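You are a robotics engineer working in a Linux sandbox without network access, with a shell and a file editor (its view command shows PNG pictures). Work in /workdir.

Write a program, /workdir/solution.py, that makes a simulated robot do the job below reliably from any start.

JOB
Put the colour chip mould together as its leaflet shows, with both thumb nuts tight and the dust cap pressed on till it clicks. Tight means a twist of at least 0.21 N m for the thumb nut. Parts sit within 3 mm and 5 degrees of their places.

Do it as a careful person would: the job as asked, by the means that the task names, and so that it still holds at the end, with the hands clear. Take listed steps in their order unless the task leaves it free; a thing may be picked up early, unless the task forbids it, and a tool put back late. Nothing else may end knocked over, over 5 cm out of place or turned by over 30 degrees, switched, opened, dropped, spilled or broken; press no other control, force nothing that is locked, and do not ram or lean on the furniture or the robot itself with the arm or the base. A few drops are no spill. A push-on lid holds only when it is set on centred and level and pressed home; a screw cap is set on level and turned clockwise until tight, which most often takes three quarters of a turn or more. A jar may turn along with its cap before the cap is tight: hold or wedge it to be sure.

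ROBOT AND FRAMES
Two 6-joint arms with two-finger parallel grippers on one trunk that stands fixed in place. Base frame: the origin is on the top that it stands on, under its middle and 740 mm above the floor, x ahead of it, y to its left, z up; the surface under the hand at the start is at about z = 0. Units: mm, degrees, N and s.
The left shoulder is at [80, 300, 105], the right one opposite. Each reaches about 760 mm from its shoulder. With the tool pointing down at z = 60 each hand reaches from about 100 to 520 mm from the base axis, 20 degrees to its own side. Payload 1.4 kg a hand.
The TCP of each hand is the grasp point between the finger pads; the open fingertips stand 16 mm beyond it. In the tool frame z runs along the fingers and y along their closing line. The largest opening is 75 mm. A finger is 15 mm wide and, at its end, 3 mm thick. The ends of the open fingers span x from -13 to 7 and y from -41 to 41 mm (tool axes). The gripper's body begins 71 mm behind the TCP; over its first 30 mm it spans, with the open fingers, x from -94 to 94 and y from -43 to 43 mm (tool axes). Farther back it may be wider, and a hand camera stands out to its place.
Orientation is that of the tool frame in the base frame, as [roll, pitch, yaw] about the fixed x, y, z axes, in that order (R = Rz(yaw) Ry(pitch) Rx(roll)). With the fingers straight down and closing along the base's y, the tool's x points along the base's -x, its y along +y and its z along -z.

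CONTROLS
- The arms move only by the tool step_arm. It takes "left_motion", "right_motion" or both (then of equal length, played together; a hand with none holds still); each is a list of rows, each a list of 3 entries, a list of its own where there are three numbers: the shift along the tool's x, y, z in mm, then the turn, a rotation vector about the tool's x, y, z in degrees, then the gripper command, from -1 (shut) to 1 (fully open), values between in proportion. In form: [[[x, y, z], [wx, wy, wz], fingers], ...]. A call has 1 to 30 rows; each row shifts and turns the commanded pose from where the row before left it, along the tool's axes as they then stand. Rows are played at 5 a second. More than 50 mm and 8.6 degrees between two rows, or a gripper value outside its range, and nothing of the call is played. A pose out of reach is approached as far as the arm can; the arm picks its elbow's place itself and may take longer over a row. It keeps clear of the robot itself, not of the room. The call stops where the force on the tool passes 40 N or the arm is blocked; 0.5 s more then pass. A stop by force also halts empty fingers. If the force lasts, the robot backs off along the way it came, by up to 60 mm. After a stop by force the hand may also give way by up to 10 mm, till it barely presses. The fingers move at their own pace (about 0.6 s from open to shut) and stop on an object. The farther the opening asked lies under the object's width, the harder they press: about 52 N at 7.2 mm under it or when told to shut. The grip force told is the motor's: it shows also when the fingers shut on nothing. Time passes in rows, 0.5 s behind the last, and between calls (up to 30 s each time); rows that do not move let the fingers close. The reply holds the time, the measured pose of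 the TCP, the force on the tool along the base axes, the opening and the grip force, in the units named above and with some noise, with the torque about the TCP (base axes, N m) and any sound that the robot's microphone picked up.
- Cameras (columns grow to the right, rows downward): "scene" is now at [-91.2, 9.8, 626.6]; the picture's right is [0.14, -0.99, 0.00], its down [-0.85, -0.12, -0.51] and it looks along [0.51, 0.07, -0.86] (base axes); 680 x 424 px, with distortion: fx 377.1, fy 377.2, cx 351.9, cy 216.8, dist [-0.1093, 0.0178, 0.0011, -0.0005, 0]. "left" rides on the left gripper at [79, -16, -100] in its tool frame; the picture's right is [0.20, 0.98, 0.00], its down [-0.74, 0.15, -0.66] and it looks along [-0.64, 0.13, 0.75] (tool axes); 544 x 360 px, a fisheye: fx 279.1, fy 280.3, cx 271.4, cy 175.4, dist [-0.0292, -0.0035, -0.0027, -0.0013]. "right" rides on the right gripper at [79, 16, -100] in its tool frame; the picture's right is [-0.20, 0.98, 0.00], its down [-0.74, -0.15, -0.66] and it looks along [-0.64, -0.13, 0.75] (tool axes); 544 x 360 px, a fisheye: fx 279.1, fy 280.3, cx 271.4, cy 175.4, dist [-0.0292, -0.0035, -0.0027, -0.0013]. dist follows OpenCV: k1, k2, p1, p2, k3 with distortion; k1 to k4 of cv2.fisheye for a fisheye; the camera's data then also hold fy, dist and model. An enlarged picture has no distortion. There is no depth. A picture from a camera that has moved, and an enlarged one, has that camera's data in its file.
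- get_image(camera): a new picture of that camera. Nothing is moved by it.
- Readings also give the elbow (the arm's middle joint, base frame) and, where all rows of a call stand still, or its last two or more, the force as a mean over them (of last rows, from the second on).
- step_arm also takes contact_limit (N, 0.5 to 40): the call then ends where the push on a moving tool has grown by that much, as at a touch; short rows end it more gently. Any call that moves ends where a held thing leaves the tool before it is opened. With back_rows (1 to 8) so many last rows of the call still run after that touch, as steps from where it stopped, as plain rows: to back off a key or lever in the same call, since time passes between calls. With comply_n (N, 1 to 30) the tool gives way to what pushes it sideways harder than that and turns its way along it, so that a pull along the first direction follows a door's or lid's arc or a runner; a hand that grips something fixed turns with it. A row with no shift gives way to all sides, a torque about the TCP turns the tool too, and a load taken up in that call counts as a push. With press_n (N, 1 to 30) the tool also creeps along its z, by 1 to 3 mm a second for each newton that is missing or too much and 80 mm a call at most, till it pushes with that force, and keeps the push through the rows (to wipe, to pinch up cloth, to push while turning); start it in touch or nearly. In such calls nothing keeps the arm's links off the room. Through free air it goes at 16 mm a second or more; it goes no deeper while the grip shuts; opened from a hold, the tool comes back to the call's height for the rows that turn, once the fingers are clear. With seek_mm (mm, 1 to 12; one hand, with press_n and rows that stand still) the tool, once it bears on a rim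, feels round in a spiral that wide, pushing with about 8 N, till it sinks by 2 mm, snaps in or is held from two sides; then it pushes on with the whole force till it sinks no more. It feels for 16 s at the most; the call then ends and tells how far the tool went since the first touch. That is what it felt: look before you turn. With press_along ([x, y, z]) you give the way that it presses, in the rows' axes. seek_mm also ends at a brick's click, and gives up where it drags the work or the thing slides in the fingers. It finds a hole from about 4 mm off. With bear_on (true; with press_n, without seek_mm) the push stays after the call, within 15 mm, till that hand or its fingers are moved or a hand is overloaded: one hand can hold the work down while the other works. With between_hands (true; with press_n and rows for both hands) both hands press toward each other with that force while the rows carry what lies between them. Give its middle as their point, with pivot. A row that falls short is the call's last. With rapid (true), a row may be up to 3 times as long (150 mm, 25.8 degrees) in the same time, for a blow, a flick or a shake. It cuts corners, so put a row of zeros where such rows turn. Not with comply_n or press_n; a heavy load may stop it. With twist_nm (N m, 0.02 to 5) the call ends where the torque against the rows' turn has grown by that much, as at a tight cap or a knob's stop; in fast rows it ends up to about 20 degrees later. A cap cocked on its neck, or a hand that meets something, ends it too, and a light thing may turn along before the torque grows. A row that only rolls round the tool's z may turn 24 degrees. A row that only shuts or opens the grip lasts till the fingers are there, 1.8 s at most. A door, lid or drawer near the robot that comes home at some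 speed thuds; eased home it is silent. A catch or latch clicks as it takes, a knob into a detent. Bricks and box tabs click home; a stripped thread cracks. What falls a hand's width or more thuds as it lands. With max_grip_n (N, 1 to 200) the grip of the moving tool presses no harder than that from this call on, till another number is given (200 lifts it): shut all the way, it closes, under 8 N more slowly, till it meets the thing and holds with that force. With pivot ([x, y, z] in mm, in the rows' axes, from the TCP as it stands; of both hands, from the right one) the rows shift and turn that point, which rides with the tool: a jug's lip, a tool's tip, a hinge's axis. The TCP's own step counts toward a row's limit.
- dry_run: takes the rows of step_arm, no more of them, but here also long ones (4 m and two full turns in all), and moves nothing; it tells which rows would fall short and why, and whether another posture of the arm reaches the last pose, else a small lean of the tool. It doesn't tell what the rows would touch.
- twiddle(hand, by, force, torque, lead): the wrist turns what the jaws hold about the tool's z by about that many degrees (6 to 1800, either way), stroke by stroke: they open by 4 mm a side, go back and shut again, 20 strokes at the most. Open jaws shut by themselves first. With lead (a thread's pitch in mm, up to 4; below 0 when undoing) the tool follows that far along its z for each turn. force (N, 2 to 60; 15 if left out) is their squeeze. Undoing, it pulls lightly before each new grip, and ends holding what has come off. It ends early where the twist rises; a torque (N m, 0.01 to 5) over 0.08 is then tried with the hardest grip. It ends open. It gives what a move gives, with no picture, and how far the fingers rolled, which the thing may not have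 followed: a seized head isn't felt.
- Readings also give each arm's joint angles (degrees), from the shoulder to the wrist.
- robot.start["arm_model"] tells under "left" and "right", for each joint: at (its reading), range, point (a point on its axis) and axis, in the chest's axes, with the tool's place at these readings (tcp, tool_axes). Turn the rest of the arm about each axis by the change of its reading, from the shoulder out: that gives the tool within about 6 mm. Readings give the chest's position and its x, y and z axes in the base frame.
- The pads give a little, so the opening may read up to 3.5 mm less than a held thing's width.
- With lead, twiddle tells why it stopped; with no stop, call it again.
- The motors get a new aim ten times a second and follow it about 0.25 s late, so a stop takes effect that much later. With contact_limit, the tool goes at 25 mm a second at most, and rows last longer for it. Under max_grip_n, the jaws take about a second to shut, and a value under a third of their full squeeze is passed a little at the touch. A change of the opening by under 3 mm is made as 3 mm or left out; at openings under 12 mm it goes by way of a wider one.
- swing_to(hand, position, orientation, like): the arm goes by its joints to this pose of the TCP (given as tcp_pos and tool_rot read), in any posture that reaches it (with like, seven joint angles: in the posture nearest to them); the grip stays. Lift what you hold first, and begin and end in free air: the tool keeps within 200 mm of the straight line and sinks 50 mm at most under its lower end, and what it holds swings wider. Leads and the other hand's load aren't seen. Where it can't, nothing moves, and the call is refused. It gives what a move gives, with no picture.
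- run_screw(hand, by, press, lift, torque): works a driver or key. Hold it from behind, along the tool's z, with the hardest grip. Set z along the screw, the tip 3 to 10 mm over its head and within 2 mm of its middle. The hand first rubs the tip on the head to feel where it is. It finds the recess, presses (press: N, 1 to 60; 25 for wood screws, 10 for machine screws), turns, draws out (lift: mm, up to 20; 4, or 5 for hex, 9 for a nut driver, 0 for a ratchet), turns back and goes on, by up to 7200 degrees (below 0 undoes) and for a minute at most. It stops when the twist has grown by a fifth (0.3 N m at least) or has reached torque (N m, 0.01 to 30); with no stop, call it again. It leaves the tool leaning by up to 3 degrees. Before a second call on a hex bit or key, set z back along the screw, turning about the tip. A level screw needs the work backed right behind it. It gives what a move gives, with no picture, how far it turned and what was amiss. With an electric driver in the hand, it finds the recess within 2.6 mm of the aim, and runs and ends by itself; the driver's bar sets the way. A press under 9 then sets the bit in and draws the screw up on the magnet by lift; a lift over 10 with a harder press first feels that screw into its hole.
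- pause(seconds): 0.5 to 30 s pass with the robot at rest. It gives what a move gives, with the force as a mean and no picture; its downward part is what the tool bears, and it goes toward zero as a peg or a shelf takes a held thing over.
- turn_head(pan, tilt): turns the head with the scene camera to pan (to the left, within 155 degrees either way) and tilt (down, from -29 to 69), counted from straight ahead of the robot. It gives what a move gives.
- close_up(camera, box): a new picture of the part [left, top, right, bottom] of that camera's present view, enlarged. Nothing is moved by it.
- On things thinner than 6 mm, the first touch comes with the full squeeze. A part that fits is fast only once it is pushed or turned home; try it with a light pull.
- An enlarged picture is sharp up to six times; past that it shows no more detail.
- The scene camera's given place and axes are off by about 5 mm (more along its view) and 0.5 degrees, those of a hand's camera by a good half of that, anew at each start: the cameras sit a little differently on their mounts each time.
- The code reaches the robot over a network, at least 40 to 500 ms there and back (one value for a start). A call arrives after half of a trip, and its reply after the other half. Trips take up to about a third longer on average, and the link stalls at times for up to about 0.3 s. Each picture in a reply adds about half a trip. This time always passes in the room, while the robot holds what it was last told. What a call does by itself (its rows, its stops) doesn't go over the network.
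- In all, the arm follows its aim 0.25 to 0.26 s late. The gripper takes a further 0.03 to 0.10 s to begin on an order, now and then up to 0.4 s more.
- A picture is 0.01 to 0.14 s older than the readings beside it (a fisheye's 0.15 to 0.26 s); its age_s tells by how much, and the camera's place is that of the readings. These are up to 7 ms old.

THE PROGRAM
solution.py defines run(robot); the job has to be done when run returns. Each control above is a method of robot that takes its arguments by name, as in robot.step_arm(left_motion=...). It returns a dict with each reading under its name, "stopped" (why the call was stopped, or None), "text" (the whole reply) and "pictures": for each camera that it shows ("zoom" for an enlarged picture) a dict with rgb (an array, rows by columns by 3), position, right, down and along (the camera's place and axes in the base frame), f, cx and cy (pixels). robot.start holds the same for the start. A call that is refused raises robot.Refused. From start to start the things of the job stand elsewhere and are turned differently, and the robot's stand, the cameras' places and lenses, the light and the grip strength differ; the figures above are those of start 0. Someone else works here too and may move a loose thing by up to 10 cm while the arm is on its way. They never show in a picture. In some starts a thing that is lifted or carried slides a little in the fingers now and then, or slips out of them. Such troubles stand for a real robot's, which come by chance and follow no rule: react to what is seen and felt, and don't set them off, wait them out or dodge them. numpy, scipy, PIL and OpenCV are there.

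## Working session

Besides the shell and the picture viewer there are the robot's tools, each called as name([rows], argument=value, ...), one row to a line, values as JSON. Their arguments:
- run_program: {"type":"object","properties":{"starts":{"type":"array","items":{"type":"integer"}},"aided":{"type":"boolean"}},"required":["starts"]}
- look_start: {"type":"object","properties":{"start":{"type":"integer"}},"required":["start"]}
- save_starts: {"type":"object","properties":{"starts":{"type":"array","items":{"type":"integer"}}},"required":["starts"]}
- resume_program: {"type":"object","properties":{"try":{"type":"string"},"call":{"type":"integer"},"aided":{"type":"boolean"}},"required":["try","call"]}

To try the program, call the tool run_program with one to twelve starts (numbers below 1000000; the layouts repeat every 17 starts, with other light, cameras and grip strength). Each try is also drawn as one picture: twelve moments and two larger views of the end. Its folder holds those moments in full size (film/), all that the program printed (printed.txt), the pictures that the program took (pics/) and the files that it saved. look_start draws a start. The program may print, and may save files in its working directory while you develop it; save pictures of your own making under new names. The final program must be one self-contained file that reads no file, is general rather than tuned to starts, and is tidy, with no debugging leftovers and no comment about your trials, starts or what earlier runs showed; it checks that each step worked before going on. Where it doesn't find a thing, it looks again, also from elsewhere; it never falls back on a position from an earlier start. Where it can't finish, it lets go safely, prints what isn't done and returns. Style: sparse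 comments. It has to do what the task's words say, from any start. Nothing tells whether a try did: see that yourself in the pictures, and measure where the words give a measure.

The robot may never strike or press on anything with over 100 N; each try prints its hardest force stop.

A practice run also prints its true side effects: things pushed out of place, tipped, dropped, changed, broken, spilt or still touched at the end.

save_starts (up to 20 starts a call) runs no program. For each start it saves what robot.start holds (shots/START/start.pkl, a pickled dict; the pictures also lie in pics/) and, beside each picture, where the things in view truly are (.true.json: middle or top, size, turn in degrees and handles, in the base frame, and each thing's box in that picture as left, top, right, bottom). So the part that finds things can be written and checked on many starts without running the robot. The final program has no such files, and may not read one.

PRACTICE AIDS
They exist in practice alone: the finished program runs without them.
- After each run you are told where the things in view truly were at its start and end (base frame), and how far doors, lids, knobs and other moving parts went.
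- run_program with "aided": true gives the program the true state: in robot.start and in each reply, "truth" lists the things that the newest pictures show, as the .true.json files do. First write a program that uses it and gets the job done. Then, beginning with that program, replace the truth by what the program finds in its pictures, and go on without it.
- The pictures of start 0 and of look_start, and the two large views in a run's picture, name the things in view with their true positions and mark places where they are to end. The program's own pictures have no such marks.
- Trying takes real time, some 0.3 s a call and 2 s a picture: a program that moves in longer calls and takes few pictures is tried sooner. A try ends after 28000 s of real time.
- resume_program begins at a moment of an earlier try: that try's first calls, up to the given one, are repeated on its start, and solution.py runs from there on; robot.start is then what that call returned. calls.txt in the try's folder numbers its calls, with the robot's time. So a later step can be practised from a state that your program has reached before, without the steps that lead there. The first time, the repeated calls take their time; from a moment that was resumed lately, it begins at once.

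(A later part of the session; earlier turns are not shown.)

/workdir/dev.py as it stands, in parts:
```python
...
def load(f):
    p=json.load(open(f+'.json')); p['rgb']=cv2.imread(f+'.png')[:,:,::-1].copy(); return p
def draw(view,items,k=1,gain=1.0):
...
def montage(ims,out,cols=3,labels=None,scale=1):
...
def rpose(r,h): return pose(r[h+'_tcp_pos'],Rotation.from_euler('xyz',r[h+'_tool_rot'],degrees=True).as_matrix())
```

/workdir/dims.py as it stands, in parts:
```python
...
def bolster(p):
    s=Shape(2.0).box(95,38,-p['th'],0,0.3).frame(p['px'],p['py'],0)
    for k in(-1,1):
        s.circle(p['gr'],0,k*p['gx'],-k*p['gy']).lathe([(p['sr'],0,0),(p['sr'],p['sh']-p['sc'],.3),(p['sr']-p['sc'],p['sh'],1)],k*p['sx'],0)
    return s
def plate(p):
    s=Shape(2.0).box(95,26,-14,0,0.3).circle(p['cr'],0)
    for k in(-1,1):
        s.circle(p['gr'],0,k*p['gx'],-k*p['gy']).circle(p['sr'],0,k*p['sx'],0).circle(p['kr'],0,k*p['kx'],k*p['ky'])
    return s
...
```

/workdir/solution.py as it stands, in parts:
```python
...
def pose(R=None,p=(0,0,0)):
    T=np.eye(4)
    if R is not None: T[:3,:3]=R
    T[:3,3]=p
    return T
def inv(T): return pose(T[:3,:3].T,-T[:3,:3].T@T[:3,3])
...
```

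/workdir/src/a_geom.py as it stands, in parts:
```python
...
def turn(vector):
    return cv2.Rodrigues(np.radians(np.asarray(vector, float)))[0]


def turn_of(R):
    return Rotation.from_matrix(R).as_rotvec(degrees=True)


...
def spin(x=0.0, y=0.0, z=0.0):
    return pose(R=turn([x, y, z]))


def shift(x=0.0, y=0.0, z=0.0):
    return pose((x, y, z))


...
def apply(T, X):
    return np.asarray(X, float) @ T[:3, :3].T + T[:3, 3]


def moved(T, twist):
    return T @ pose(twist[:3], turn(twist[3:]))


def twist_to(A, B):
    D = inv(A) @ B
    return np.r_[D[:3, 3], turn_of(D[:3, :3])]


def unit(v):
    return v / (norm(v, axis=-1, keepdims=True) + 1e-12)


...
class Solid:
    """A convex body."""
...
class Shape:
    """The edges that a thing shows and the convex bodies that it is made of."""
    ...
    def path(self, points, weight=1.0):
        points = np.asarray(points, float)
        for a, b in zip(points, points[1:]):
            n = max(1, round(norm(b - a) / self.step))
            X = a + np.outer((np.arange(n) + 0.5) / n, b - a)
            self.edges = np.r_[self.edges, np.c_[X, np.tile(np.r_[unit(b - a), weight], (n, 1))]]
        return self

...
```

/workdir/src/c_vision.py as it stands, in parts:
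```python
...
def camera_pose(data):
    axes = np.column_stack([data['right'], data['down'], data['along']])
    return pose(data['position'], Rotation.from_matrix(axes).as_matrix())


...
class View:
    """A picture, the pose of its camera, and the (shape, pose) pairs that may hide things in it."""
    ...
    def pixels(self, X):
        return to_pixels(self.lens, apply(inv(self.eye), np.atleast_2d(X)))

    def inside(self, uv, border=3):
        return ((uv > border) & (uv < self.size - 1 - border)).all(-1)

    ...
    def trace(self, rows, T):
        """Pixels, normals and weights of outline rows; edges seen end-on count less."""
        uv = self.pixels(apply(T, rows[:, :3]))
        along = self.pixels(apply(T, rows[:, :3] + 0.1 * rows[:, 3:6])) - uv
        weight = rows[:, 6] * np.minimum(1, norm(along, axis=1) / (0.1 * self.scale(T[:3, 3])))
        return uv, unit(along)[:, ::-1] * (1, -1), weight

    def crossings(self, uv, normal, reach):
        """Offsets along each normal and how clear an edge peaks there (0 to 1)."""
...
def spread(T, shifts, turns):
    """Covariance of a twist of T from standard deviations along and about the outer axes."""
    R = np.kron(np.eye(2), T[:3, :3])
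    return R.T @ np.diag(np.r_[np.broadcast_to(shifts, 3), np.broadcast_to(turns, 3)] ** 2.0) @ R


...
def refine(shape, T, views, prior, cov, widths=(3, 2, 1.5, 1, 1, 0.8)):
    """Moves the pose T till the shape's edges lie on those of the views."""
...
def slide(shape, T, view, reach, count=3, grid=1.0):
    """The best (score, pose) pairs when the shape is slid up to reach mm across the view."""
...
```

run_program(starts=[0,4,8,11], aided=true)

```text
start 0: the program ran to its end; ended at 176 s after 98 calls; force stops 0; side effects: none; picture: runs/006_start0/film.png
truly, at the start (base frame, mm): mould bolster middle [245.0, -35.0, 42.0], turned -90.0 degrees; cavity insert middle [107.0, 60.0, 13.0], turned 86.0 degrees; guide pin middle [427.0, 242.0, 29.0], turned -52.0 degrees; core pin middle [426.0, 187.0, 23.0], turned 95.0 degrees; cavity insert middle [265.0, 238.0, 21.0], turned 6.0 degrees; guide pin middle [461.0, -15.0, 29.0], turned -37.0 degrees; core pin middle [480.0, 49.0, 9.0], turned 95.0 degrees; runner block middle [115.0, -38.0, 13.0], turned -75.0 degrees; top plate middle [390.0, -55.0, 23.0], turned -90.0 degrees; sprue bush middle [453.0, -351.0, 25.0], turned -113.0 degrees; locating ring middle [363.0, -252.0, 14.0], turned 6.0 degrees; dust cap middle [452.0, -127.0, 16.0], turned -146.0 degrees; thumb nut middle [157.0, -121.0, 13.0], turned 79.0 degrees; thumb nut middle [177.0, -187.0, 17.0], turned 115.0 degrees; orange t-shirt middle [353.0, 414.0, 32.0], its own corners (two of the hem, then the upper outer ends) [[393.0, 367.0, 2.0], [353.0, 431.0, 1.0], [372.0, 525.0, 7.0], [422.0, 445.0, 13.0]], the middle of its top edge [374.0, 534.0, 4.0], 19% lying open; folded orange t-shirt middle [281.0, -478.0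, 31.0], turned -89.0 degrees
truly, at the end (base frame, mm): mould bolster middle [245.0, -35.0, 42.0], turned -90.0 degrees; cavity insert middle [107.0, 60.0, 13.0], turned 86.0 degrees; guide pin middle [427.0, 242.0, 29.0], turned -52.0 degrees; core pin middle [426.0, 187.0, 23.0], turned 95.0 degrees; cavity insert middle [265.0, 238.0, 21.0], turned 6.0 degrees; guide pin middle [461.0, -15.0, 29.0], turned -37.0 degrees; core pin middle [480.0, 49.0, 9.0], turned 95.0 degrees; runner block middle [115.0, -38.0, 13.0], turned -75.0 degrees; top plate middle [390.0, -55.0, 23.0], turned -90.0 degrees; sprue bush middle [453.0, -351.0, 25.0], turned -113.0 degrees; locating ring middle [363.0, -252.0, 14.0], turned 6.0 degrees; dust cap middle [452.0, -127.0, 16.0], turned -146.0 degrees; thumb nut middle [157.0, -121.0, 13.0], turned 79.0 degrees; thumb nut middle [177.0, -187.0, 17.0], turned 115.0 degrees; orange t-shirt middle [353.0, 414.0, 32.0], its own corners (two of the hem, then the upper outer ends) [[393.0, 367.0, 2.0], [353.0, 431.0, 1.0], [372.0, 525.0, 7.0], [422.0, 445.0, 13.0]], the middle of its top edge [374.0, 534.0, 4.0], 19% lying open; folded orange t-shirt middle [281.0, -478.0, 31.0], turned -89.0 degrees

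start 4: the program ran to its end; ended at 194 s after 98 calls; force stops 0; side effects: none; picture: runs/006_start4/film.png
truly, at the start (base frame, mm): mould bolster middle [245.0, 15.0, 42.0], turned -90.0 degrees; cavity insert middle [265.0, 240.0, 21.0], turned 43.0 degrees; guide pin middle [446.0, 298.0, 29.0], turned -15.0 degrees; core pin middle [452.0, 54.0, 23.0], turned -49.0 degrees; cavity insert middle [168.0, 241.0, 21.0], turned -110.0 degrees; guide pin middle [444.0, 177.0, 29.0], turned 179.0 degrees; core pin middle [473.0, 306.0, 15.0], turned 165.0 degrees; runner block middle [167.0, 116.0, 21.0], turned 76.0 degrees; top plate middle [390.0, -5.0, 23.0], turned -90.0 degrees; sprue bush middle [311.0, -270.0, 25.0], turned 28.0 degrees; locating ring middle [398.0, -187.0, 14.0], turned -170.0 degrees; dust cap middle [458.0, 12.0, 16.0], turned 130.0 degrees; thumb nut middle [149.0, -42.0, 12.0], turned 124.0 degrees; thumb nut middle [169.0, -166.0, 17.0], turned -84.0 degrees; orange t-shirt middle [353.0, 464.0, 32.0], its own corners (two of the hem, then the upper outer ends) [[393.0, 417.0, 2.0], [353.0, 481.0, 1.0], [372.0, 575.0, 7.0], [422.0, 495.0, 13.0]], the middle of its top edge [374.0, 584.0, 4.0], 19% lying open; folded orange t-shirt middle [281.0, -428.0, 31.0], turned -89.0 degrees
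truly, at the end (base frame, mm): mould bolster middle [245.0, 15.0, 42.0], turned -90.0 degrees; cavity insert middle [265.0, 240.0, 21.0], turned 43.0 degrees; guide pin middle [446.0, 298.0, 29.0], turned -15.0 degrees; core pin middle [452.0, 54.0, 23.0], turned -49.0 degrees; cavity insert middle [168.0, 241.0, 21.0], turned -110.0 degrees; guide pin middle [444.0, 177.0, 29.0], turned 179.0 degrees; core pin middle [473.0, 306.0, 15.0], turned 165.0 degrees; runner block middle [167.0, 116.0, 21.0], turned 76.0 degrees; top plate middle [390.0, -5.0, 23.0], turned -90.0 degrees; sprue bush middle [311.0, -270.0, 25.0], turned 28.0 degrees; locating ring middle [398.0, -187.0, 14.0], turned -170.0 degrees; dust cap middle [458.0, 12.0, 16.0], turned 130.0 degrees; thumb nut middle [149.0, -42.0, 12.0], turned 124.0 degrees; thumb nut middle [169.0, -166.0, 17.0], turned -84.0 degrees; orange t-shirt middle [353.0, 464.0, 32.0], its own corners (two of the hem, then the upper outer ends) [[393.0, 417.0, 2.0], [353.0, 481.0, 1.0], [372.0, 575.0, 7.0], [422.0, 495.0, 13.0]], the middle of its top edge [374.0, 584.0, 4.0], 19% lying open; folded orange t-shirt middle [281.0, -428.0, 31.0], turned -89.0 degrees

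start 8: the program ran to its end; ended at 178 s after 94 calls; force stops 0; side effects: none; picture: runs/006_start8/film.png
truly, at the start (base frame, mm): mould bolster middle [245.0, 15.0, 42.0], turned -90.0 degrees; cavity insert middle [156.0, 50.0, 19.0], turned 97.0 degrees; guide pin middle [421.0, 206.0, 29.0], turned -80.0 degrees; core pin middle [436.0, 255.0, 23.0], turned -23.0 degrees; cavity insert middle [252.0, 332.0, 21.0], turned 67.0 degrees; guide pin middle [426.0, 327.0, 29.0], turned 81.0 degrees; core pin middle [427.0, 145.0, 23.0], turned -76.0 degrees; runner block middle [200.0, 221.0, 21.0], turned 156.0 degrees; top plate middle [390.0, -5.0, 23.0], turned -90.0 degrees; sprue bush middle [448.0, -255.0, 25.0], turned -75.0 degrees; locating ring middle [330.0, -258.0, 14.0], turned -167.0 degrees; dust cap middle [397.0, -249.0, 16.0], turned -90.0 degrees; thumb nut middle [184.0, -117.0, 17.0], turned 1.0 degrees; thumb nut middle [156.0, -3.0, 12.0], turned -29.0 degrees; orange t-shirt middle [353.0, 464.0, 32.0], its own corners (two of the hem, then the upper outer ends) [[393.0, 417.0, 2.0], [353.0, 481.0, 1.0], [372.0, 575.0, 7.0], [422.0, 495.0, 13.0]], the middle of its top edge [374.0, 584.0, 4.0], 19% lying open; folded orange t-shirt middle [281.0, -428.0, 31.0], turned -89.0 degrees
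truly, at the end (base frame, mm): mould bolster middle [245.0, 15.0, 42.0], turned -90.0 degrees; cavity insert middle [156.0, 50.0, 19.0], turned 97.0 degrees; guide pin middle [421.0, 206.0, 29.0], turned -80.0 degrees; core pin middle [436.0, 255.0, 23.0], turned -23.0 degrees; cavity insert middle [252.0, 332.0, 21.0], turned 67.0 degrees; guide pin middle [426.0, 327.0, 29.0], turned 81.0 degrees; core pin middle [427.0, 145.0, 23.0], turned -76.0 degrees; runner block middle [200.0, 221.0, 21.0], turned 156.0 degrees; top plate middle [390.0, -5.0, 23.0], turned -90.0 degrees; sprue bush middle [448.0, -255.0, 25.0], turned -75.0 degrees; locating ring middle [330.0, -258.0, 14.0], turned -167.0 degrees; dust cap middle [397.0, -249.0, 16.0], turned -90.0 degrees; thumb nut middle [184.0, -117.0, 17.0], turned 1.0 degrees; thumb nut middle [156.0, -3.0, 12.0], turned -29.0 degrees; orange t-shirt middle [353.0, 464.0, 32.0], its own corners (two of the hem, then the upper outer ends) [[393.0, 417.0, 2.0], [353.0, 481.0, 1.0], [372.0, 575.0, 7.0], [422.0, 495.0, 13.0]], the middle of its top edge [374.0, 584.0, 4.0], 19% lying open; folded orange t-shirt middle [281.0, -428.0, 31.0], turned -89.0 degrees

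start 11: the program ran to its end; ended at 186 s after 93 calls; force stops 0; side effects: none; picture: runs/006_start11/film.png
truly, at the start (base frame, mm): mould bolster middle [245.0, 15.0, 42.0], turned -90.0 degrees; cavity insert middle [43.0, 123.0, 13.0], turned 25.0 degrees; guide pin middle [464.0, 116.0, 29.0], turned 71.0 degrees; core pin middle [435.0, 157.0, 23.0], turned -172.0 degrees; cavity insert middle [236.0, 214.0, 21.0], turned -97.0 degrees; guide pin middle [456.0, 314.0, 29.0], turned 176.0 degrees; core pin middle [427.0, 299.0, 23.0], turned -14.0 degrees; runner block middle [332.0, 280.0, 21.0], turned 38.0 degrees; top plate middle [390.0, -5.0, 23.0], turned -90.0 degrees; sprue bush middle [442.0, -152.0, 25.0], turned 33.0 degrees; locating ring middle [213.0, -241.0, 14.0], turned 117.0 degrees; dust cap middle [338.0, -259.0, 16.0], turned 20.0 degrees; thumb nut middle [179.0, -141.0, 17.0], turned 37.0 degrees; thumb nut middle [447.0, -228.0, 17.0], turned -92.0 degrees; orange t-shirt middle [353.0, 464.0, 32.0], its own corners (two of the hem, then the upper outer ends) [[393.0, 417.0, 2.0], [353.0, 481.0, 1.0], [372.0, 575.0, 7.0], [422.0, 495.0, 13.0]], the middle of its top edge [374.0, 584.0, 4.0], 19% lying open; folded orange t-shirt middle [281.0, -428.0, 31.0], turned -89.0 degrees
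truly, at the end (base frame, mm): mould bolster middle [245.0, 15.0, 42.0], turned -90.0 degrees; cavity insert middle [43.0, 123.0, 13.0], turned 25.0 degrees; guide pin middle [464.0, 116.0, 29.0], turned 71.0 degrees; core pin middle [435.0, 157.0, 23.0], turned -172.0 degrees; cavity insert middle [236.0, 214.0, 21.0], turned -97.0 degrees; guide pin middle [456.0, 314.0, 29.0], turned 176.0 degrees; core pin middle [427.0, 299.0, 23.0], turned -14.0 degrees; runner block middle [332.0, 280.0, 21.0], turned 38.0 degrees; top plate middle [390.0, -5.0, 23.0], turned -90.0 degrees; sprue bush middle [442.0, -152.0, 25.0], turned 33.0 degrees; locating ring middle [213.0, -241.0, 14.0], turned 117.0 degrees; dust cap middle [338.0, -259.0, 16.0], turned 20.0 degrees; thumb nut middle [179.0, -141.0, 17.0], turned 37.0 degrees; thumb nut middle [447.0, -228.0, 17.0], turned -92.0 degrees; orange t-shirt middle [353.0, 464.0, 32.0], its own corners (two of the hem, then the upper outer ends) [[393.0, 417.0, 2.0], [353.0, 481.0, 1.0], [372.0, 575.0, 7.0], [422.0, 495.0, 13.0]], the middle of its top edge [374.0, 584.0, 4.0], 19% lying open; folded orange t-shirt middle [281.0, -428.0, 31.0], turned -89.0 degrees
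```

```bash
cd /workdir; ls runs; (cat kin.py; echo NV=0; cat exp3.py) > solution.py
```

```text
002_start5
003_start5
004_start5
005_start5
006_start0
006_start11
006_start4
006_start8
```

```bash
cd /workdir
cat > cal.py <<'EOF'
from dev import *
import dims
B=dims.bolster(dict(th=22,px=47.1,py=21.8,gr=6.6,gx=58,gy=16,sr=4,sh=46.3,sc=1,sx=80))
PL=dims.plate(dict(cr=7.5,gr=6.6,gx=58,gy=16,sr=5,sx=80,kr=6,kx=37.3,ky=11))
out=[]
for d in sorted(glob.glob('runs/006*')):
    D=pickle.load(open(d+'/log.pkl','rb'))
    for l in D['log']:
        if l['tag'] not in('mould bolster','top plate'):continue
        S=B if l['tag'][0]=='m' else PL
        TB=pose(l['P'],turn([0,0,-90]))
        eye=camera_pose(l['pic']);v=View(l['pic'],eye);c=[]
        for yaw in(-4,-2,0,2,4):
          for dz in(-5,2,9): c+=slide(S,TB@spin(z=yaw)@shift(z=dz),v,25,2,1.5)
        c.sort(key=lambda x:-x[0])
        f=max([refine(S,T,[v],T,spread(T,10,5),(8,6,4,3,2,1.5,1,1,.8)) for s,T in c[:4]],key=lambda f:f.score)
        true_eye=TB@inv(f.T)@eye
        Tt=rpose(l['r'],l['h']);M=inv(Tt)@eye;E=true_eye@inv(M)
        out.append(dict(run=d,h=l['h'],read=Tt,true=E,score=f.score,q=l['r'][l['h']+'_joint angles'],model=D['start']['arm_model'][l['h']],info=f.info,obj=TB,cmd=l['cmd']))
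        if d.endswith('t0'): print(l['h'][0],l['tag'][0],round(f.score,2),'dp',(E[:3,3]-Tt[:3,3]).round(1),'dR',turn_of(E[:3,:3]@Tt[:3,:3].T).round(1),np.round(l['r'][l['h']+'_joint angles']).astype(int))
print(np.sort([o['score'] for o in out]).round(2)[:40])
pickle.dump(out,open('cal.pkl','wb'))
D=pickle.load(open('runs/006_start11/log.pkl','rb'))
montage([l['pic']['rgb'] for l in D['log'] if l['tag'] in('scene','tile')],'v/a.png',4,scale=.6)
montage([l['pic']['rgb'] for l in D['log'] if l['tag']=='own'],'v/b.png',3)
print([(l['pic']['rgb'].shape,l['pic']['f']) for l in D['log'] if l['tag'] in('scene','tile','own')])
EOF
python3 cal.py
```

```text
l m 0.94 dp [ 4.5  4.  -0.9] dR [ 2.2 -0.9  0.3] [ 64  30   0  66  81  94 -32]
l m 0.86 dp [ 5.9  4.4 -1.7] dR [ 2.  -1.1  0.3] [ 70  21   0  81  76 111  50]
l t 0.94 dp [ 1.1  3.9 -3.5] dR [ 2.4 -0.1  0.4] [39 33  0 62 74 82 53]
l m 0.89 dp [ 5.5  4.6 -2.6] dR [ 2.  -1.2  0.5] [  78    3    0  107   55  107 -109]
l m 0.78 dp [ 3.1  3.5 -1.9] dR [ 2.4 -0.9  0. ] [  64   21    0   74   80   89 -111]
l t 0.89 dp [-0.2  2.9 -5.3] dR [ 2.3 -0.5  0.2] [36 24  0 77 66 75 99]
l m 0.87 dp [ 5.1  3.9 -3.1] dR [ 1.9 -1.   0.2] [56 24  0 74 83 90 74]
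l m 0.91 dp [ 6.1  4.5 -2.1] dR [ 1.8 -1.4  0.5] [  86   -2    0  118   46  119 -104]
l t 0.95 dp [ 2.2  3.4 -2.2] dR [2.6 0.  0.3] [  49   35    0   59   74   86 -109]
l m 0.77 dp [ 1.8  4.3 -2.6] dR [ 2.5 -0.5  0.1] [ 48  18   0  86  68  67 -59]
l m 0.88 dp [ 5.1  4.4 -0.7] dR [ 2.1 -1.   0.4] [ 74  16   0  88  65 108 -32]
l t 0.91 dp [ 0.5  2.8 -2.2] dR [ 2.5 -0.   0.5] [42 23  0 76 60 85  3]
l m 0.91 dp [ 3.6  4.4 -2.5] dR [ 2.5 -0.6  0.3] [49 20  0 77 78 79 20]
l m 0.88 dp [ 4.9  4.8 -1.3] dR [ 2.3 -0.8  0.4] [62 20  0 78 76 96 26]
l t 0.95 dp [ 1.4  2.1 -0.8] dR [ 2.6 -0.   0.3] [ 52  38   0  50  79  95 -68]
r m 0.87 dp [-6.8  9.9  6.7] dR [ 2.9 -1.3  2. ] [50  6  0 92 79 89 63]
r m 0.92 dp [-11.9   7.9   5.1] dR [1.5 0.3 1.6] [  81    0    0  111   64  114 -113]
r t 0.94 dp [-5.9  6.7  7. ] dR [ 2.1 -2.9  2.3] [27 22  0 74 78 80 34]
r m 0.88 dp [-10.1   8.4   4.4] dR [1.9 0.1 1.8] [ 69  11   0  90  77 102 -78]
r m 0.5 dp [-3.7  2.2 -3.1] dR [ 2.9 -2.   2.2] [ 53   4   0  96  78  91 108]
r t 0.93 dp [-8.9  6.6  8.9] dR [ 1.2 -2.5  2.2] [ 31   0   0 105  50  86   6]
r m 0.51 dp [-3.6  1.4 -1.3] dR [ 3.6 -2.2  2.2] [ 52   5   0  97  77  90 108]
r m 0.84 dp [-10.2  10.5   5.1] dR [ 2.4 -0.4  1.9] [58  4  0 95 74 98 26]
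r t 0.83 dp [-6.4  9.2  9.5] dR [ 2.1 -2.4  2.4] [ 37  12   0  89  69  94 106]
r m 0.89 dp [-8.7  9.8  7.1] dR [ 2.4 -1.1  2. ] [ 52   0   0 106  64  93  45]
r m 0.9 dp [-8.3 10.4  5.6] dR [ 2.6 -1.4  2.1] [48 10  0 89 79 87 30]
r t 0.95 dp [-2.5  3.6  8.2] dR [ 1.5 -2.3  2.2] [ 26  23   0  75  74  70 -91]
r m 0.59 dp [-4.3  3.9  6.1] dR [ 5.  -1.5  2.1] [ 49  12   0  91  82  87 113]
r m 0.79 dp [-12.5   9.8   5.5] dR [ 2.  -0.1  1.7] [ 65  -7   0 111  60 107  26]
r t 0.7 dp [-7.9  9.9  4.2] dR [ 1.4 -4.6  2.1] [32 25  0 74 77 90 76]
[0.5  0.51 0.59 0.7  0.71 0.72 0.74 0.75 0.77 0.78 0.78 0.79 0.79 0.8  0.81 0.81 0.81 0.82 0.82 0.82 0.83 0.83 0.83 0.83 0.84 0.84 0.84 0.84 0.84 0.84 0.84 0.85 0.85
 0.85 0.85 0.85 0.86 0.86 0.86 0.86]
[((424, 680, 3), 344.0), ((423, 680, 3), 947.3), ((423, 680, 3), 969.6), ((423, 680, 3), 942.5), ((423, 680, 3), 1253.2), ((423, 680, 3), 1304.9), ((423, 680, 3), 1301.5), ((544, 544, 3), 600.4), ((544, 544, 3), 600.4), ((544, 544, 3), 602.0), ((544, 544, 3), 595.9), ((544, 544, 3), 595.9), ((544, 544, 3), 597.5)]
```

View /workdir/v/a.png

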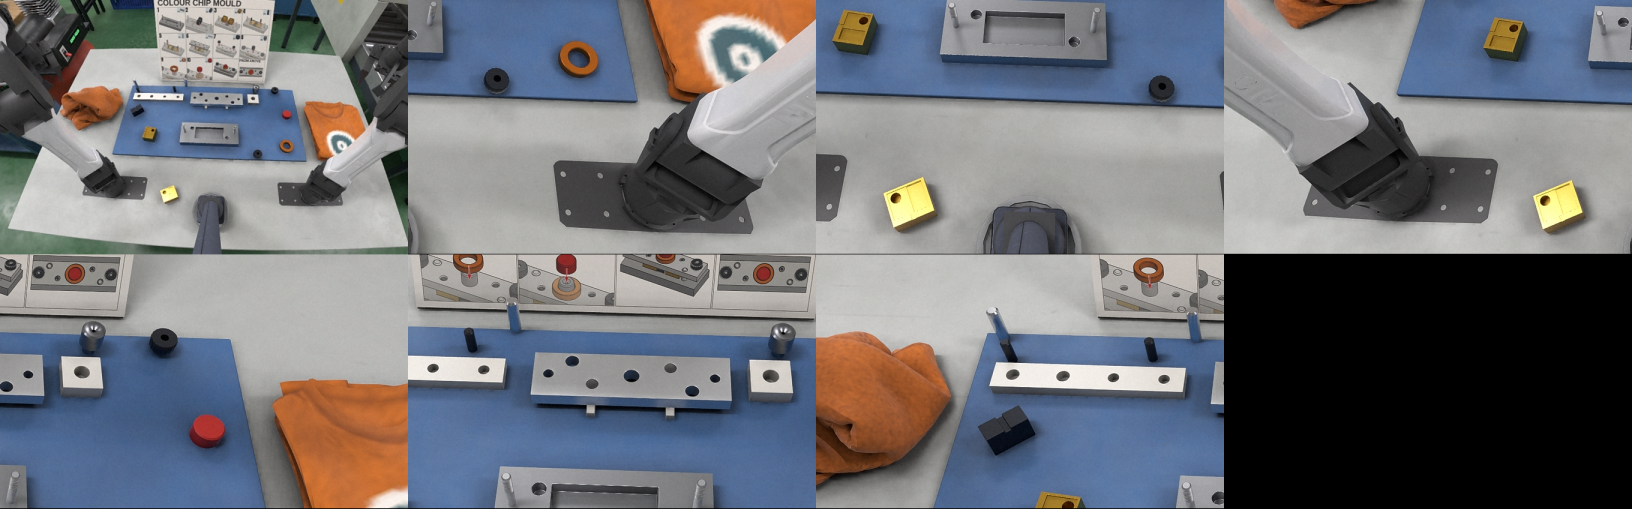

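View /workdir/v/b.png

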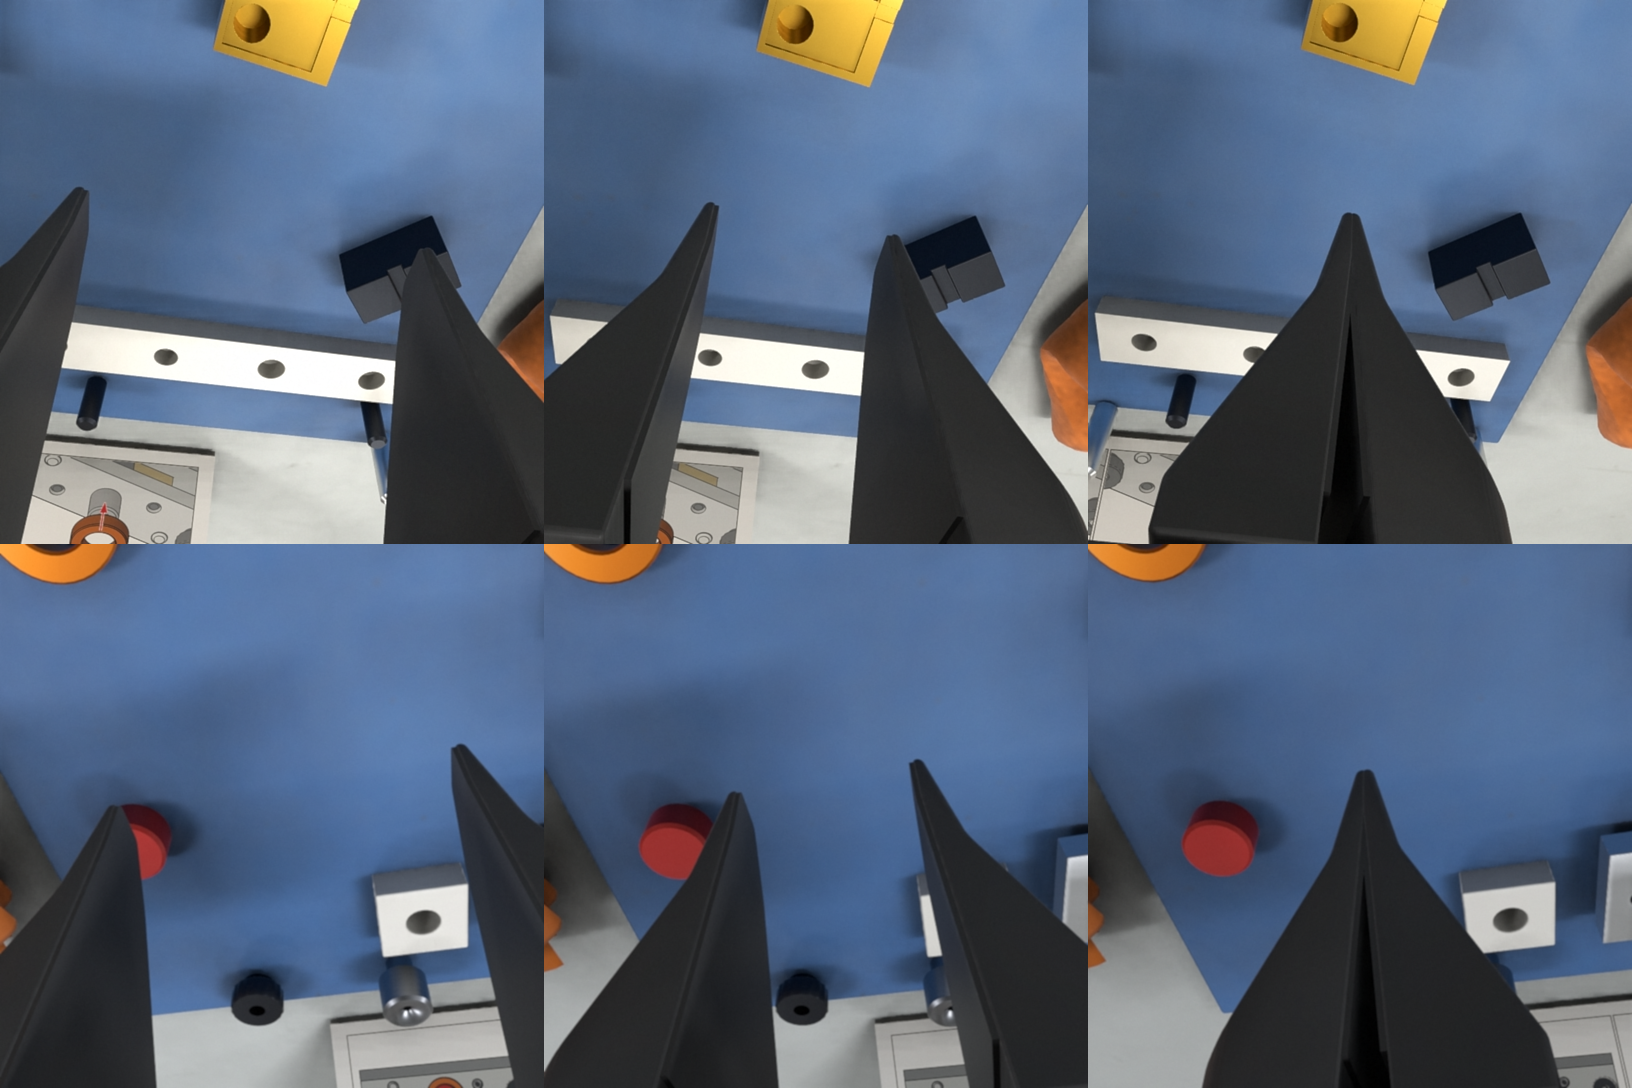

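```bash
cd /workdir; cat > fing.py <<'EOF'
from dev import *
def fingers(p,w):
    s=Shape(1.0)
    lv=[(p['z0'],p['f0'],p['b0'],0,p['t0']),(p['z1'],p['f1'],p['b1'],0,p['t1']),(p['z2'],p['f2'],p['b2'],0,p['t2']),(-50,p['f3'],p['b3'],p['i3'],p['t3'])]
    for k in(-1,1):
        pts=np.array([[(f,k*(w/2+i),z),(f,k*(w/2+t),z),(b,k*(w/2+i),z),(b,k*(w/2+min(t,p['tb'])),z)] for z,f,b,i,t in lv])
        for a,b in zip(pts,pts[1:]): s.solids.append(Solid(np.r_[a,b]))
        s.path(pts[:,1]).path(pts[0,:2],3)
        if w>20: s.path(pts[:,2]).path(pts[0,[0,2]])
    return s
P=dict(z0=16,f0=5,b0=-4,t0=2.3,z1=0,f1=6,b1=-13,t1=4,z2=-10,f2=6.5,b2=-19,t2=5.5,f3=8,b3=-48,i3=1.5,t3=18,tb=4)
groups=[]
for d in sorted(glob.glob('runs/006*')):
    D=pickle.load(open(d+'/log.pkl','rb'))
    for h in('left','right'):
        g=[]
        for l in D['log']:
            if l['tag']=='own' and l['h']==h:
                M=inv(rpose(l['r'],h))@camera_pose(l['pic']); g.append((View(l['pic'],M),l['r'][h+'_opening']))
        groups.append([g,np.eye(4)])
print([w for v,w in groups[0][0]])
cov=spread(np.eye(4),3,.3)
def joint(Ss,g,T,widths):
    for w in widths:
        fs=[refine(S,T,[v],T,np.eye(6)*1e-9,(w,)) for S,(v,_) in zip(Ss,g)]
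        K=np.linalg.inv(cov)
        T=moved(T,np.linalg.solve(K+sum(f.info for f in fs),sum(f.pull for f in fs)+K@twist_to(T,np.eye(4))))
    return T,np.mean([f.score for f in fs])
def total(P,keep=False,widths=(1.5,)):
    t=0;Ss=[fingers(P,w) for _,w in groups[0][0]]
    for G in groups:
        T,s=joint(Ss,G[0],G[1],widths);t+=s
        if keep:G[1]=T
    return t/len(groups)
print(total(P,True,(10,8,6,4,3,2,2)))
for st,w in((1,3),(1,2),(.5,2),(.5,1.5),(.25,1.2),(.15,1)):
    for k in P:
        if k in('tb',): continue
        m=2 if k in('z1','z2','b3') else 1
        P[k]=round(max((P[k]+st*d*m for d in(0,-1,1)),key=lambda x:total({**P,k:x},False,(w,))),2)
    print(round(total(P,True,(3,2,2,1.5,1)),3),P,flush=True)
for G in groups: print(twist_to(np.eye(4),G[1]))
montage([draw(v,[(fingers(P,w),G[1])],1,1.3) for G in groups[-2:] for v,w in G[0]],'v/a.png',3,scale=.9)
EOF
time python3 fing.py
```

```text
[75.0, 38.0, 0.0]
0.45299547215151026
0.346 {'z0': 15, 'f0': 4, 'b0': -3, 't0': 1.3, 'z1': 2, 'f1': 6, 'b1': -12, 't1': 4, 'z2': -10, 'f2': 6.5, 'b2': -20, 't2': 5.5, 'f3': 9, 'b3': -50, 'i3': 1.5, 't3': 18, 'tb': 4}
0.368 {'z0': 15, 'f0': 4, 'b0': -2, 't0': 1.3, 'z1': 2, 'f1': 6, 'b1': -12, 't1': 4, 'z2': -10, 'f2': 6.5, 'b2': -21, 't2': 5.5, 'f3': 9, 'b3': -50, 'i3': 1.5, 't3': 18, 'tb': 4}
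0.418 {'z0': 14.5, 'f0': 4.0, 'b0': -1.5, 't0': 1.3, 'z1': 1.0, 'f1': 6.5, 'b1': -12.5, 't1': 3.5, 'z2': -10.0, 'f2': 6.5, 'b2': -21.5, 't2': 5.0, 'f3': 9.5, 'b3': -51.0, 'i3': 1.5, 't3': 18.0, 'tb': 4}
0.431 {'z0': 14.0, 'f0': 4.5, 'b0': -2.0, 't0': 1.3, 'z1': 1.0, 'f1': 6.5, 'b1': -13.0, 't1': 3.5, 'z2': -10.0, 'f2': 6.5, 'b2': -21.5, 't2': 5.0, 'f3': 9.5, 'b3': -52.0, 'i3': 1.5, 't3': 18.0, 'tb': 4}
0.445 {'z0': 13.75, 'f0': 4.5, 'b0': -1.75, 't0': 1.3, 'z1': 1.0, 'f1': 6.5, 'b1': -13.25, 't1': 3.5, 'z2': -10.0, 'f2': 6.25, 'b2': -21.5, 't2': 5.0, 'f3': 9.75, 'b3': -52.0, 'i3': 1.5, 't3': 18.0, 'tb': 4}
0.469 {'z0': 13.75, 'f0': 4.5, 'b0': -1.75, 't0': 1.45, 'z1': 1.0, 'f1': 6.5, 'b1': -13.4, 't1': 3.5, 'z2': -10.3, 'f2': 6.25, 'b2': -21.65, 't2': 5.0, 'f3': 9.9, 'b3': -52.3, 'i3': 1.65, 't3': 18.0, 'tb': 4}
[-0.18 -0.78  4.96 -0.63 -0.32 -0.47]
[-1.08 -0.56 -0.49  1.44 -0.71  0.47]
[-1.08 -1.38 -3.27  0.73 -0.12 -0.88]
[0.66 1.19 1.62 0.64 0.11 0.22]
[-1.85 -0.88  4.52 -0.38 -0.44 -0.08]
[-5.18  1.56  9.98  0.49 -0.21  0.11]
[ 0.89 -1.55 -5.75  0.52 -0.12 -0.65]
[1.21 2.68 3.45 0.18 0.15 0.27]
real	0m32.303s
user	0m31.291s
sys	0m0.423s
```

View /workdir/v/a.png

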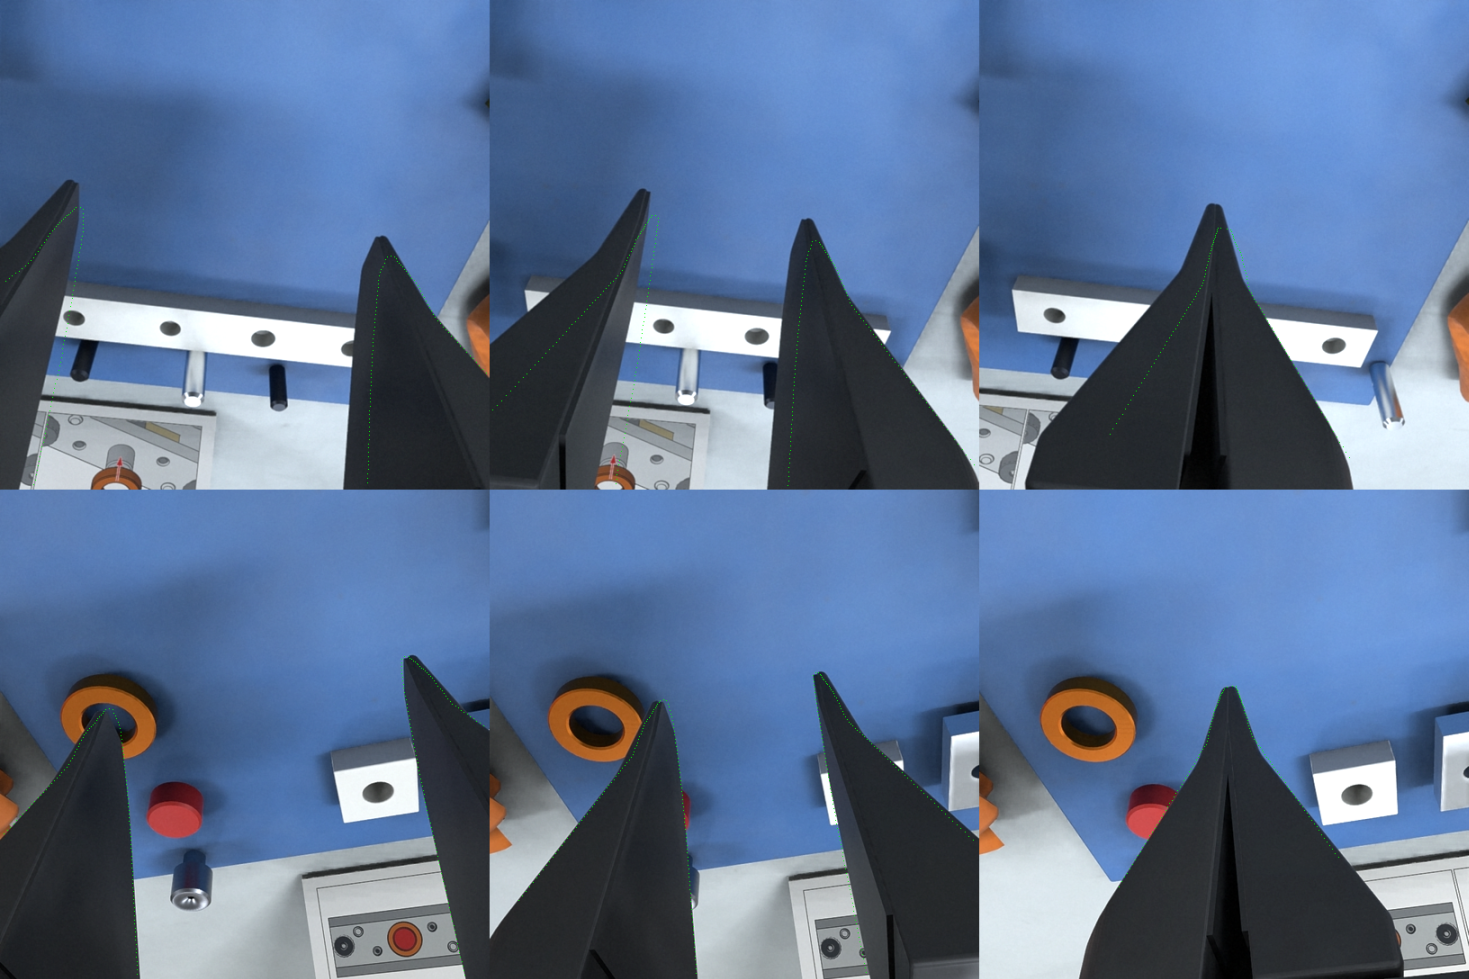

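```bash
cd /workdir; python3 - <<'EOF'
s=open('fing.py').read()
s=s.replace("print(total(P,True,(10,8,6,4,3,2,2)))","""def init():
  Ss=[fingers(P,w) for _,w in groups[0][0]]
  for G in groups:
    c=[T for S,(v,_) in zip(Ss,G[0]) for s,T in slide(S,np.eye(4),v,10,2,.7)]
    G[1]=max([joint(Ss,G[0],T,(8,6,4,3,2,2)) for T in c],key=lambda x:x[1])[0]
init();print(total(P))""").replace("if k in('tb',)","if k in('tb','z0')").replace("t0=2.3","t0=1.7").replace("f0=5,b0=-4","f0=4.5,b0=-2").replace("print(round(total(P,True,(3,2,2,1.5,1)),3),P,flush=True)","init();print(round(total(P,True,(3,2,2,1.5,1)),3),P,flush=True)")
s=s.replace("montage([draw(v,[(fingers(P,w),G[1])],1,1.3) for G in groups[-2:] for v,w in G[0]],'v/a.png',3,scale=.9)","montage([draw(v,[(fingers(P,w),G[1])],1,1.3)[150:] for G in groups[-2:] for v,w in G[0]],'v/a.png',3,scale=.9)\nprint(np.mean([twist_to(np.eye(4),G[1]) for G in groups],0))")
open('fing.py','w').write(s)
EOF
time python3 fing.py
```

```text
[75.0, 38.0, 0.0]
0.4653465370630342
0.448 {'z0': 16, 'f0': 3.5, 'b0': -1, 't0': 0.7, 'z1': 2, 'f1': 7, 'b1': -12, 't1': 4, 'z2': -10, 'f2': 6.5, 'b2': -20, 't2': 5.5, 'f3': 9, 'b3': -50, 'i3': 1.5, 't3': 18, 'tb': 4}
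0.504 {'z0': 16, 'f0': 3.5, 'b0': 0, 't0': -0.3, 'z1': 2, 'f1': 7, 'b1': -11, 't1': 4, 'z2': -10, 'f2': 6.5, 'b2': -21, 't2': 5.5, 'f3': 9, 'b3': -52, 'i3': 1.5, 't3': 18, 'tb': 4}
0.536 {'z0': 16, 'f0': 3.5, 'b0': 0.5, 't0': -0.3, 'z1': 2.0, 'f1': 7.5, 'b1': -11.0, 't1': 3.5, 'z2': -11.0, 'f2': 7.0, 'b2': -21.5, 't2': 5.0, 'f3': 9.5, 'b3': -52.0, 'i3': 1.5, 't3': 18.0, 'tb': 4}
0.556 {'z0': 16, 'f0': 3.0, 'b0': 1.0, 't0': -0.3, 'z1': 3.0, 'f1': 8.0, 'b1': -10.5, 't1': 3.0, 'z2': -11.0, 'f2': 7.0, 'b2': -21.5, 't2': 5.0, 'f3': 9.5, 'b3': -52.0, 'i3': 1.5, 't3': 18.0, 'tb': 4}
0.565 {'z0': 16, 'f0': 3.0, 'b0': 1.25, 't0': -0.3, 'z1': 3.0, 'f1': 8.25, 'b1': -10.75, 't1': 3.0, 'z2': -11.0, 'f2': 6.75, 'b2': -21.5, 't2': 5.0, 'f3': 9.75, 'b3': -52.0, 'i3': 1.5, 't3': 18.0, 'tb': 4}
0.573 {'z0': 16, 'f0': 3.0, 'b0': 1.4, 't0': -0.3, 'z1': 3.0, 'f1': 8.4, 'b1': -10.9, 't1': 2.85, 'z2': -11.0, 'f2': 6.75, 'b2': -21.5, 't2': 5.0, 'f3': 9.9, 'b3': -52.3, 'i3': 1.65, 't3': 18.0, 'tb': 4}
[-0.37 -0.82  5.54 -0.54 -0.12 -0.52]
[-2.38 -3.52 10.11  0.86  0.    0.55]
[-0.38 -4.32  4.72 -0.22  0.07  0.06]
[0.41 1.23 2.31 0.56 0.32 0.18]
[-2.09 -0.95  5.25 -0.3  -0.23 -0.1 ]
[-5.38  1.6  10.51  0.42 -0.05  0.12]
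[ 0.84 -4.62  4.67 -0.69  0.01 -0.33]
[ 0.81  2.7   4.44  0.43 -0.01  0.34]
[-1.07 -1.09  5.94  0.07 -0.    0.04]
real	0m58.422s
user	0m55.939s
sys	0m0.427s
```

View /workdir/v/a.png

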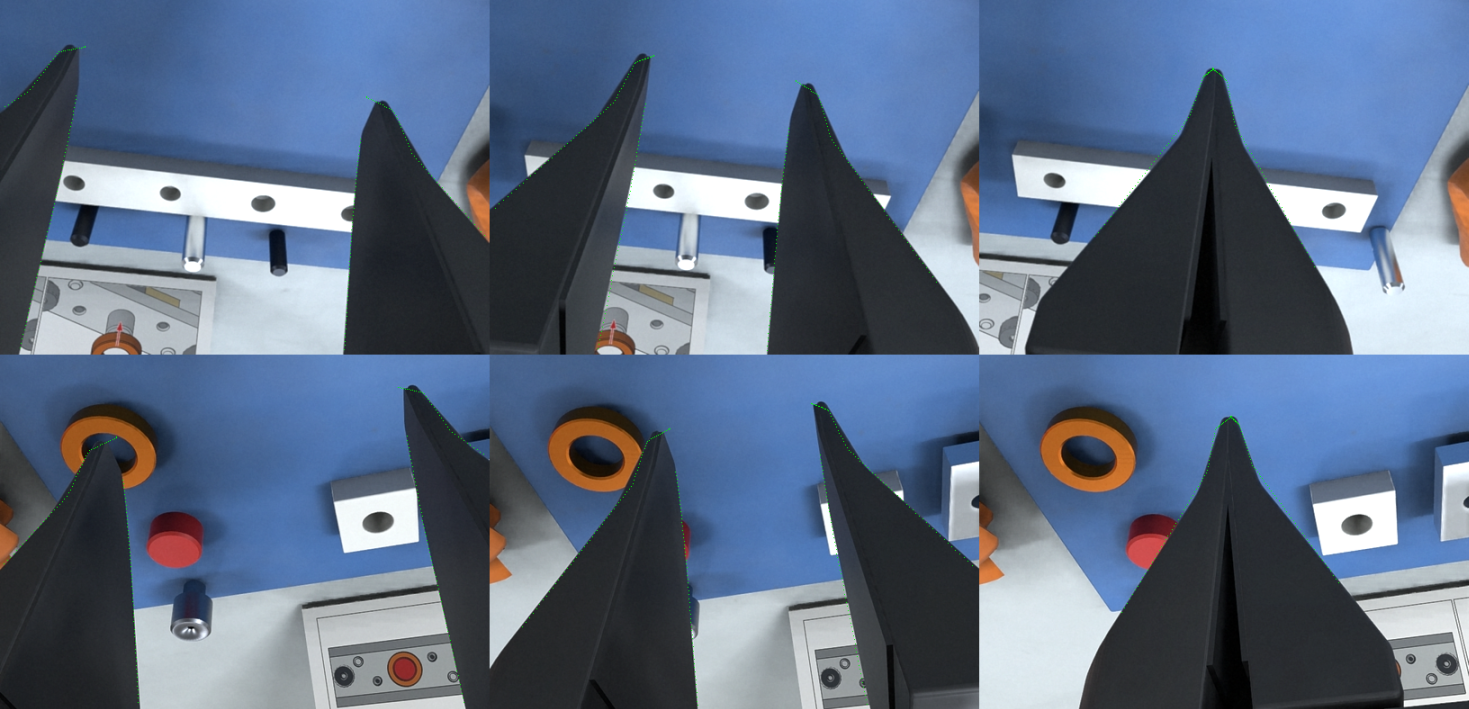

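```bash
cd /workdir; cat > fing.py <<'EOF'
from dev import *
from scipy.optimize import least_squares
Z=np.array([16,14.5,7,0,-6,-12,-30,-50.])
x0=np.r_[[4,5.5,6,6.3,6.5,6.6,7,8],[-2,-4,-9,-13,-17,-21,-34,-50],[1.5,2.2,3,4,5,6.5,12,18]]
def curves(x,w):
    f,b,t=x.reshape(3,-1);out=[]
    for k in(-1,1):
        o=np.c_[f,k*(w/2+t),Z]; i=np.c_[b,k*(w/2+np.maximum(0,-Z-6)*.04),Z]
        out.append(np.r_[[[f[0],k*w/2,16]],o])
        if w>30: out.append(np.r_[[[f[0],k*w/2,16]],i])
    return out
def samples(x,w):
    X=[];D=[]
    for c in curves(x,w):
        for a,b in zip(c,c[1:]):
            for s in(.1,.3,.5,.7,.9): X.append(a+(b-a)*s);D.append(unit(b-a))
    return np.array(X),np.array(D)
def shape(x,w):
    s=Shape(1.)
    for c in curves(x,w): s.path(c)
    return s
G=[]
for d in sorted(glob.glob('runs/006*')):
    D=pickle.load(open(d+'/log.pkl','rb'))
    for h in('left','right'):
        G.append([(View(l['pic'],inv(rpose(l['r'],h))@camera_pose(l['pic'])),l['r'][h+'_opening']) for l in D['log'] if l['tag']=='own' and l['h']==h])
tw=np.zeros((len(G),6))
for n,g in enumerate(G):
    for it in range(2):
        A=[];b=[]
        for v,w in g:
            T=moved(np.eye(4),tw[n]);S=shape(x0,w)
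            dark=cv2.GaussianBlur((v.rgb.max(2)<70).astype(np.uint8)*200,(0,0),1)
            vv=View({**v.lens,'rgb':np.dstack([dark]*3)},v.eye)
            s,T2=slide(S,T,vv,10,1,.7)[0]
            d=unit(T2[:3,3]-v.eye[:3,3]);A.append(T2[:3,3])
        tw[n,:3]=np.median(A,0)
print(tw[:,:3])
x=x0.copy()
for width in(8,6,4,3,2,2,1.5,1.5):
    obs=[]
    for n,g in enumerate(G):
        for v,w in g:
            X,D=samples(x,w);T=moved(np.eye(4),tw[n]);uv,nm,_=v.trace(np.c_[X,D,np.ones(len(X))],T)
            off,cl=v.crossings(uv,nm,np.ceil(2.5*width));lk=cl**6*np.exp(-.5*(off/width)**2);k=np.arange(len(uv)),lk.argmax(1)
            obs.append((n,v,w,uv+nm*off[k][:,None],nm,np.sqrt(lk[k])*v.inside(uv)))
    def res(p):
        x=p[:24];t=p[24:].reshape(-1,6);S={w:samples(x,w)[0] for w in set(o[2] for o in obs)}
        r=[((v.pixels(apply(moved(np.eye(4),t[n]),S[w]))-uv)*nm).sum(1)*wt/width for n,v,w,uv,nm,wt in obs]
        return np.r_[np.concatenate(r),(x-x0)/1.5,(t/[2.5,2.5,2.5,.4,.4,.4]).ravel()*2]
    s=least_squares(res,np.r_[x,tw.ravel()],loss='soft_l1',max_nfev=4);x=s.x[:24];tw=s.x[24:].reshape(-1,6)
    print(width,np.mean([o[5].mean() for o in obs]))
print(Z);print(x.reshape(3,-1));print(tw,tw.mean(0))
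montage([draw(v,[(shape(x,w),moved(np.eye(4),tw[n]))],1,1.3)[150:] for n in(2,5) for v,w in G[n]],'v/a.png',3,scale=.9)
pickle.dump(tw,open('mounts.pkl','wb'))
EOF
time python3 fing.py
```

```text
[[ 1.74 -1.01  1.66]
 [ 2.15 -2.65  1.69]
 [ 0.63 -4.55  1.25]
 [ 0.69  1.45  0.85]
 [ 0.21 -1.34  0.42]
 [-0.31  2.19  0.42]
 [ 1.58 -4.78  2.12]
 [ 1.85  3.01  2.1 ]]
8 0.8518986028650687
6 0.9109925752641249
4 0.9060314110746637
3 0.8975352824795154
2 0.8683943607264962
2 0.8706993603038752
1.5 0.834615331577249
1.5 0.8344843477942908
[ 16.   14.5   7.    0.   -6.  -12.  -30.  -50. ]
[[  5.93   7.32   7.89   7.88   8.11   7.99   9.92  10.6 ]
 [ -4.23  -6.12 -12.89 -18.57 -22.21 -27.1  -41.68 -52.55]
 [  0.01   2.01   3.02   4.21   5.18   6.14  12.16  20.11]]
[[ 0.01 -0.95 -0.6  -0.72 -0.07 -0.62]
 [-2.03 -3.39  4.07  1.04  0.04  0.56]
 [-0.15 -4.4  -1.14 -0.19  0.09 -0.02]
 [ 0.69  1.35 -3.36  0.67  0.29  0.31]
 [-1.68 -1.03 -0.63 -0.41  0.03 -0.14]
 [-5.08  1.69  4.55  0.54  0.04  0.21]
 [ 1.13 -4.71 -1.47 -0.83 -0.04 -0.34]
 [ 1.09  2.81 -1.65  0.63 -0.06  0.45]] [-0.75 -1.08 -0.03  0.09  0.04  0.05]
real	0m30.756s
user	0m31.431s
sys	0m0.533s
```

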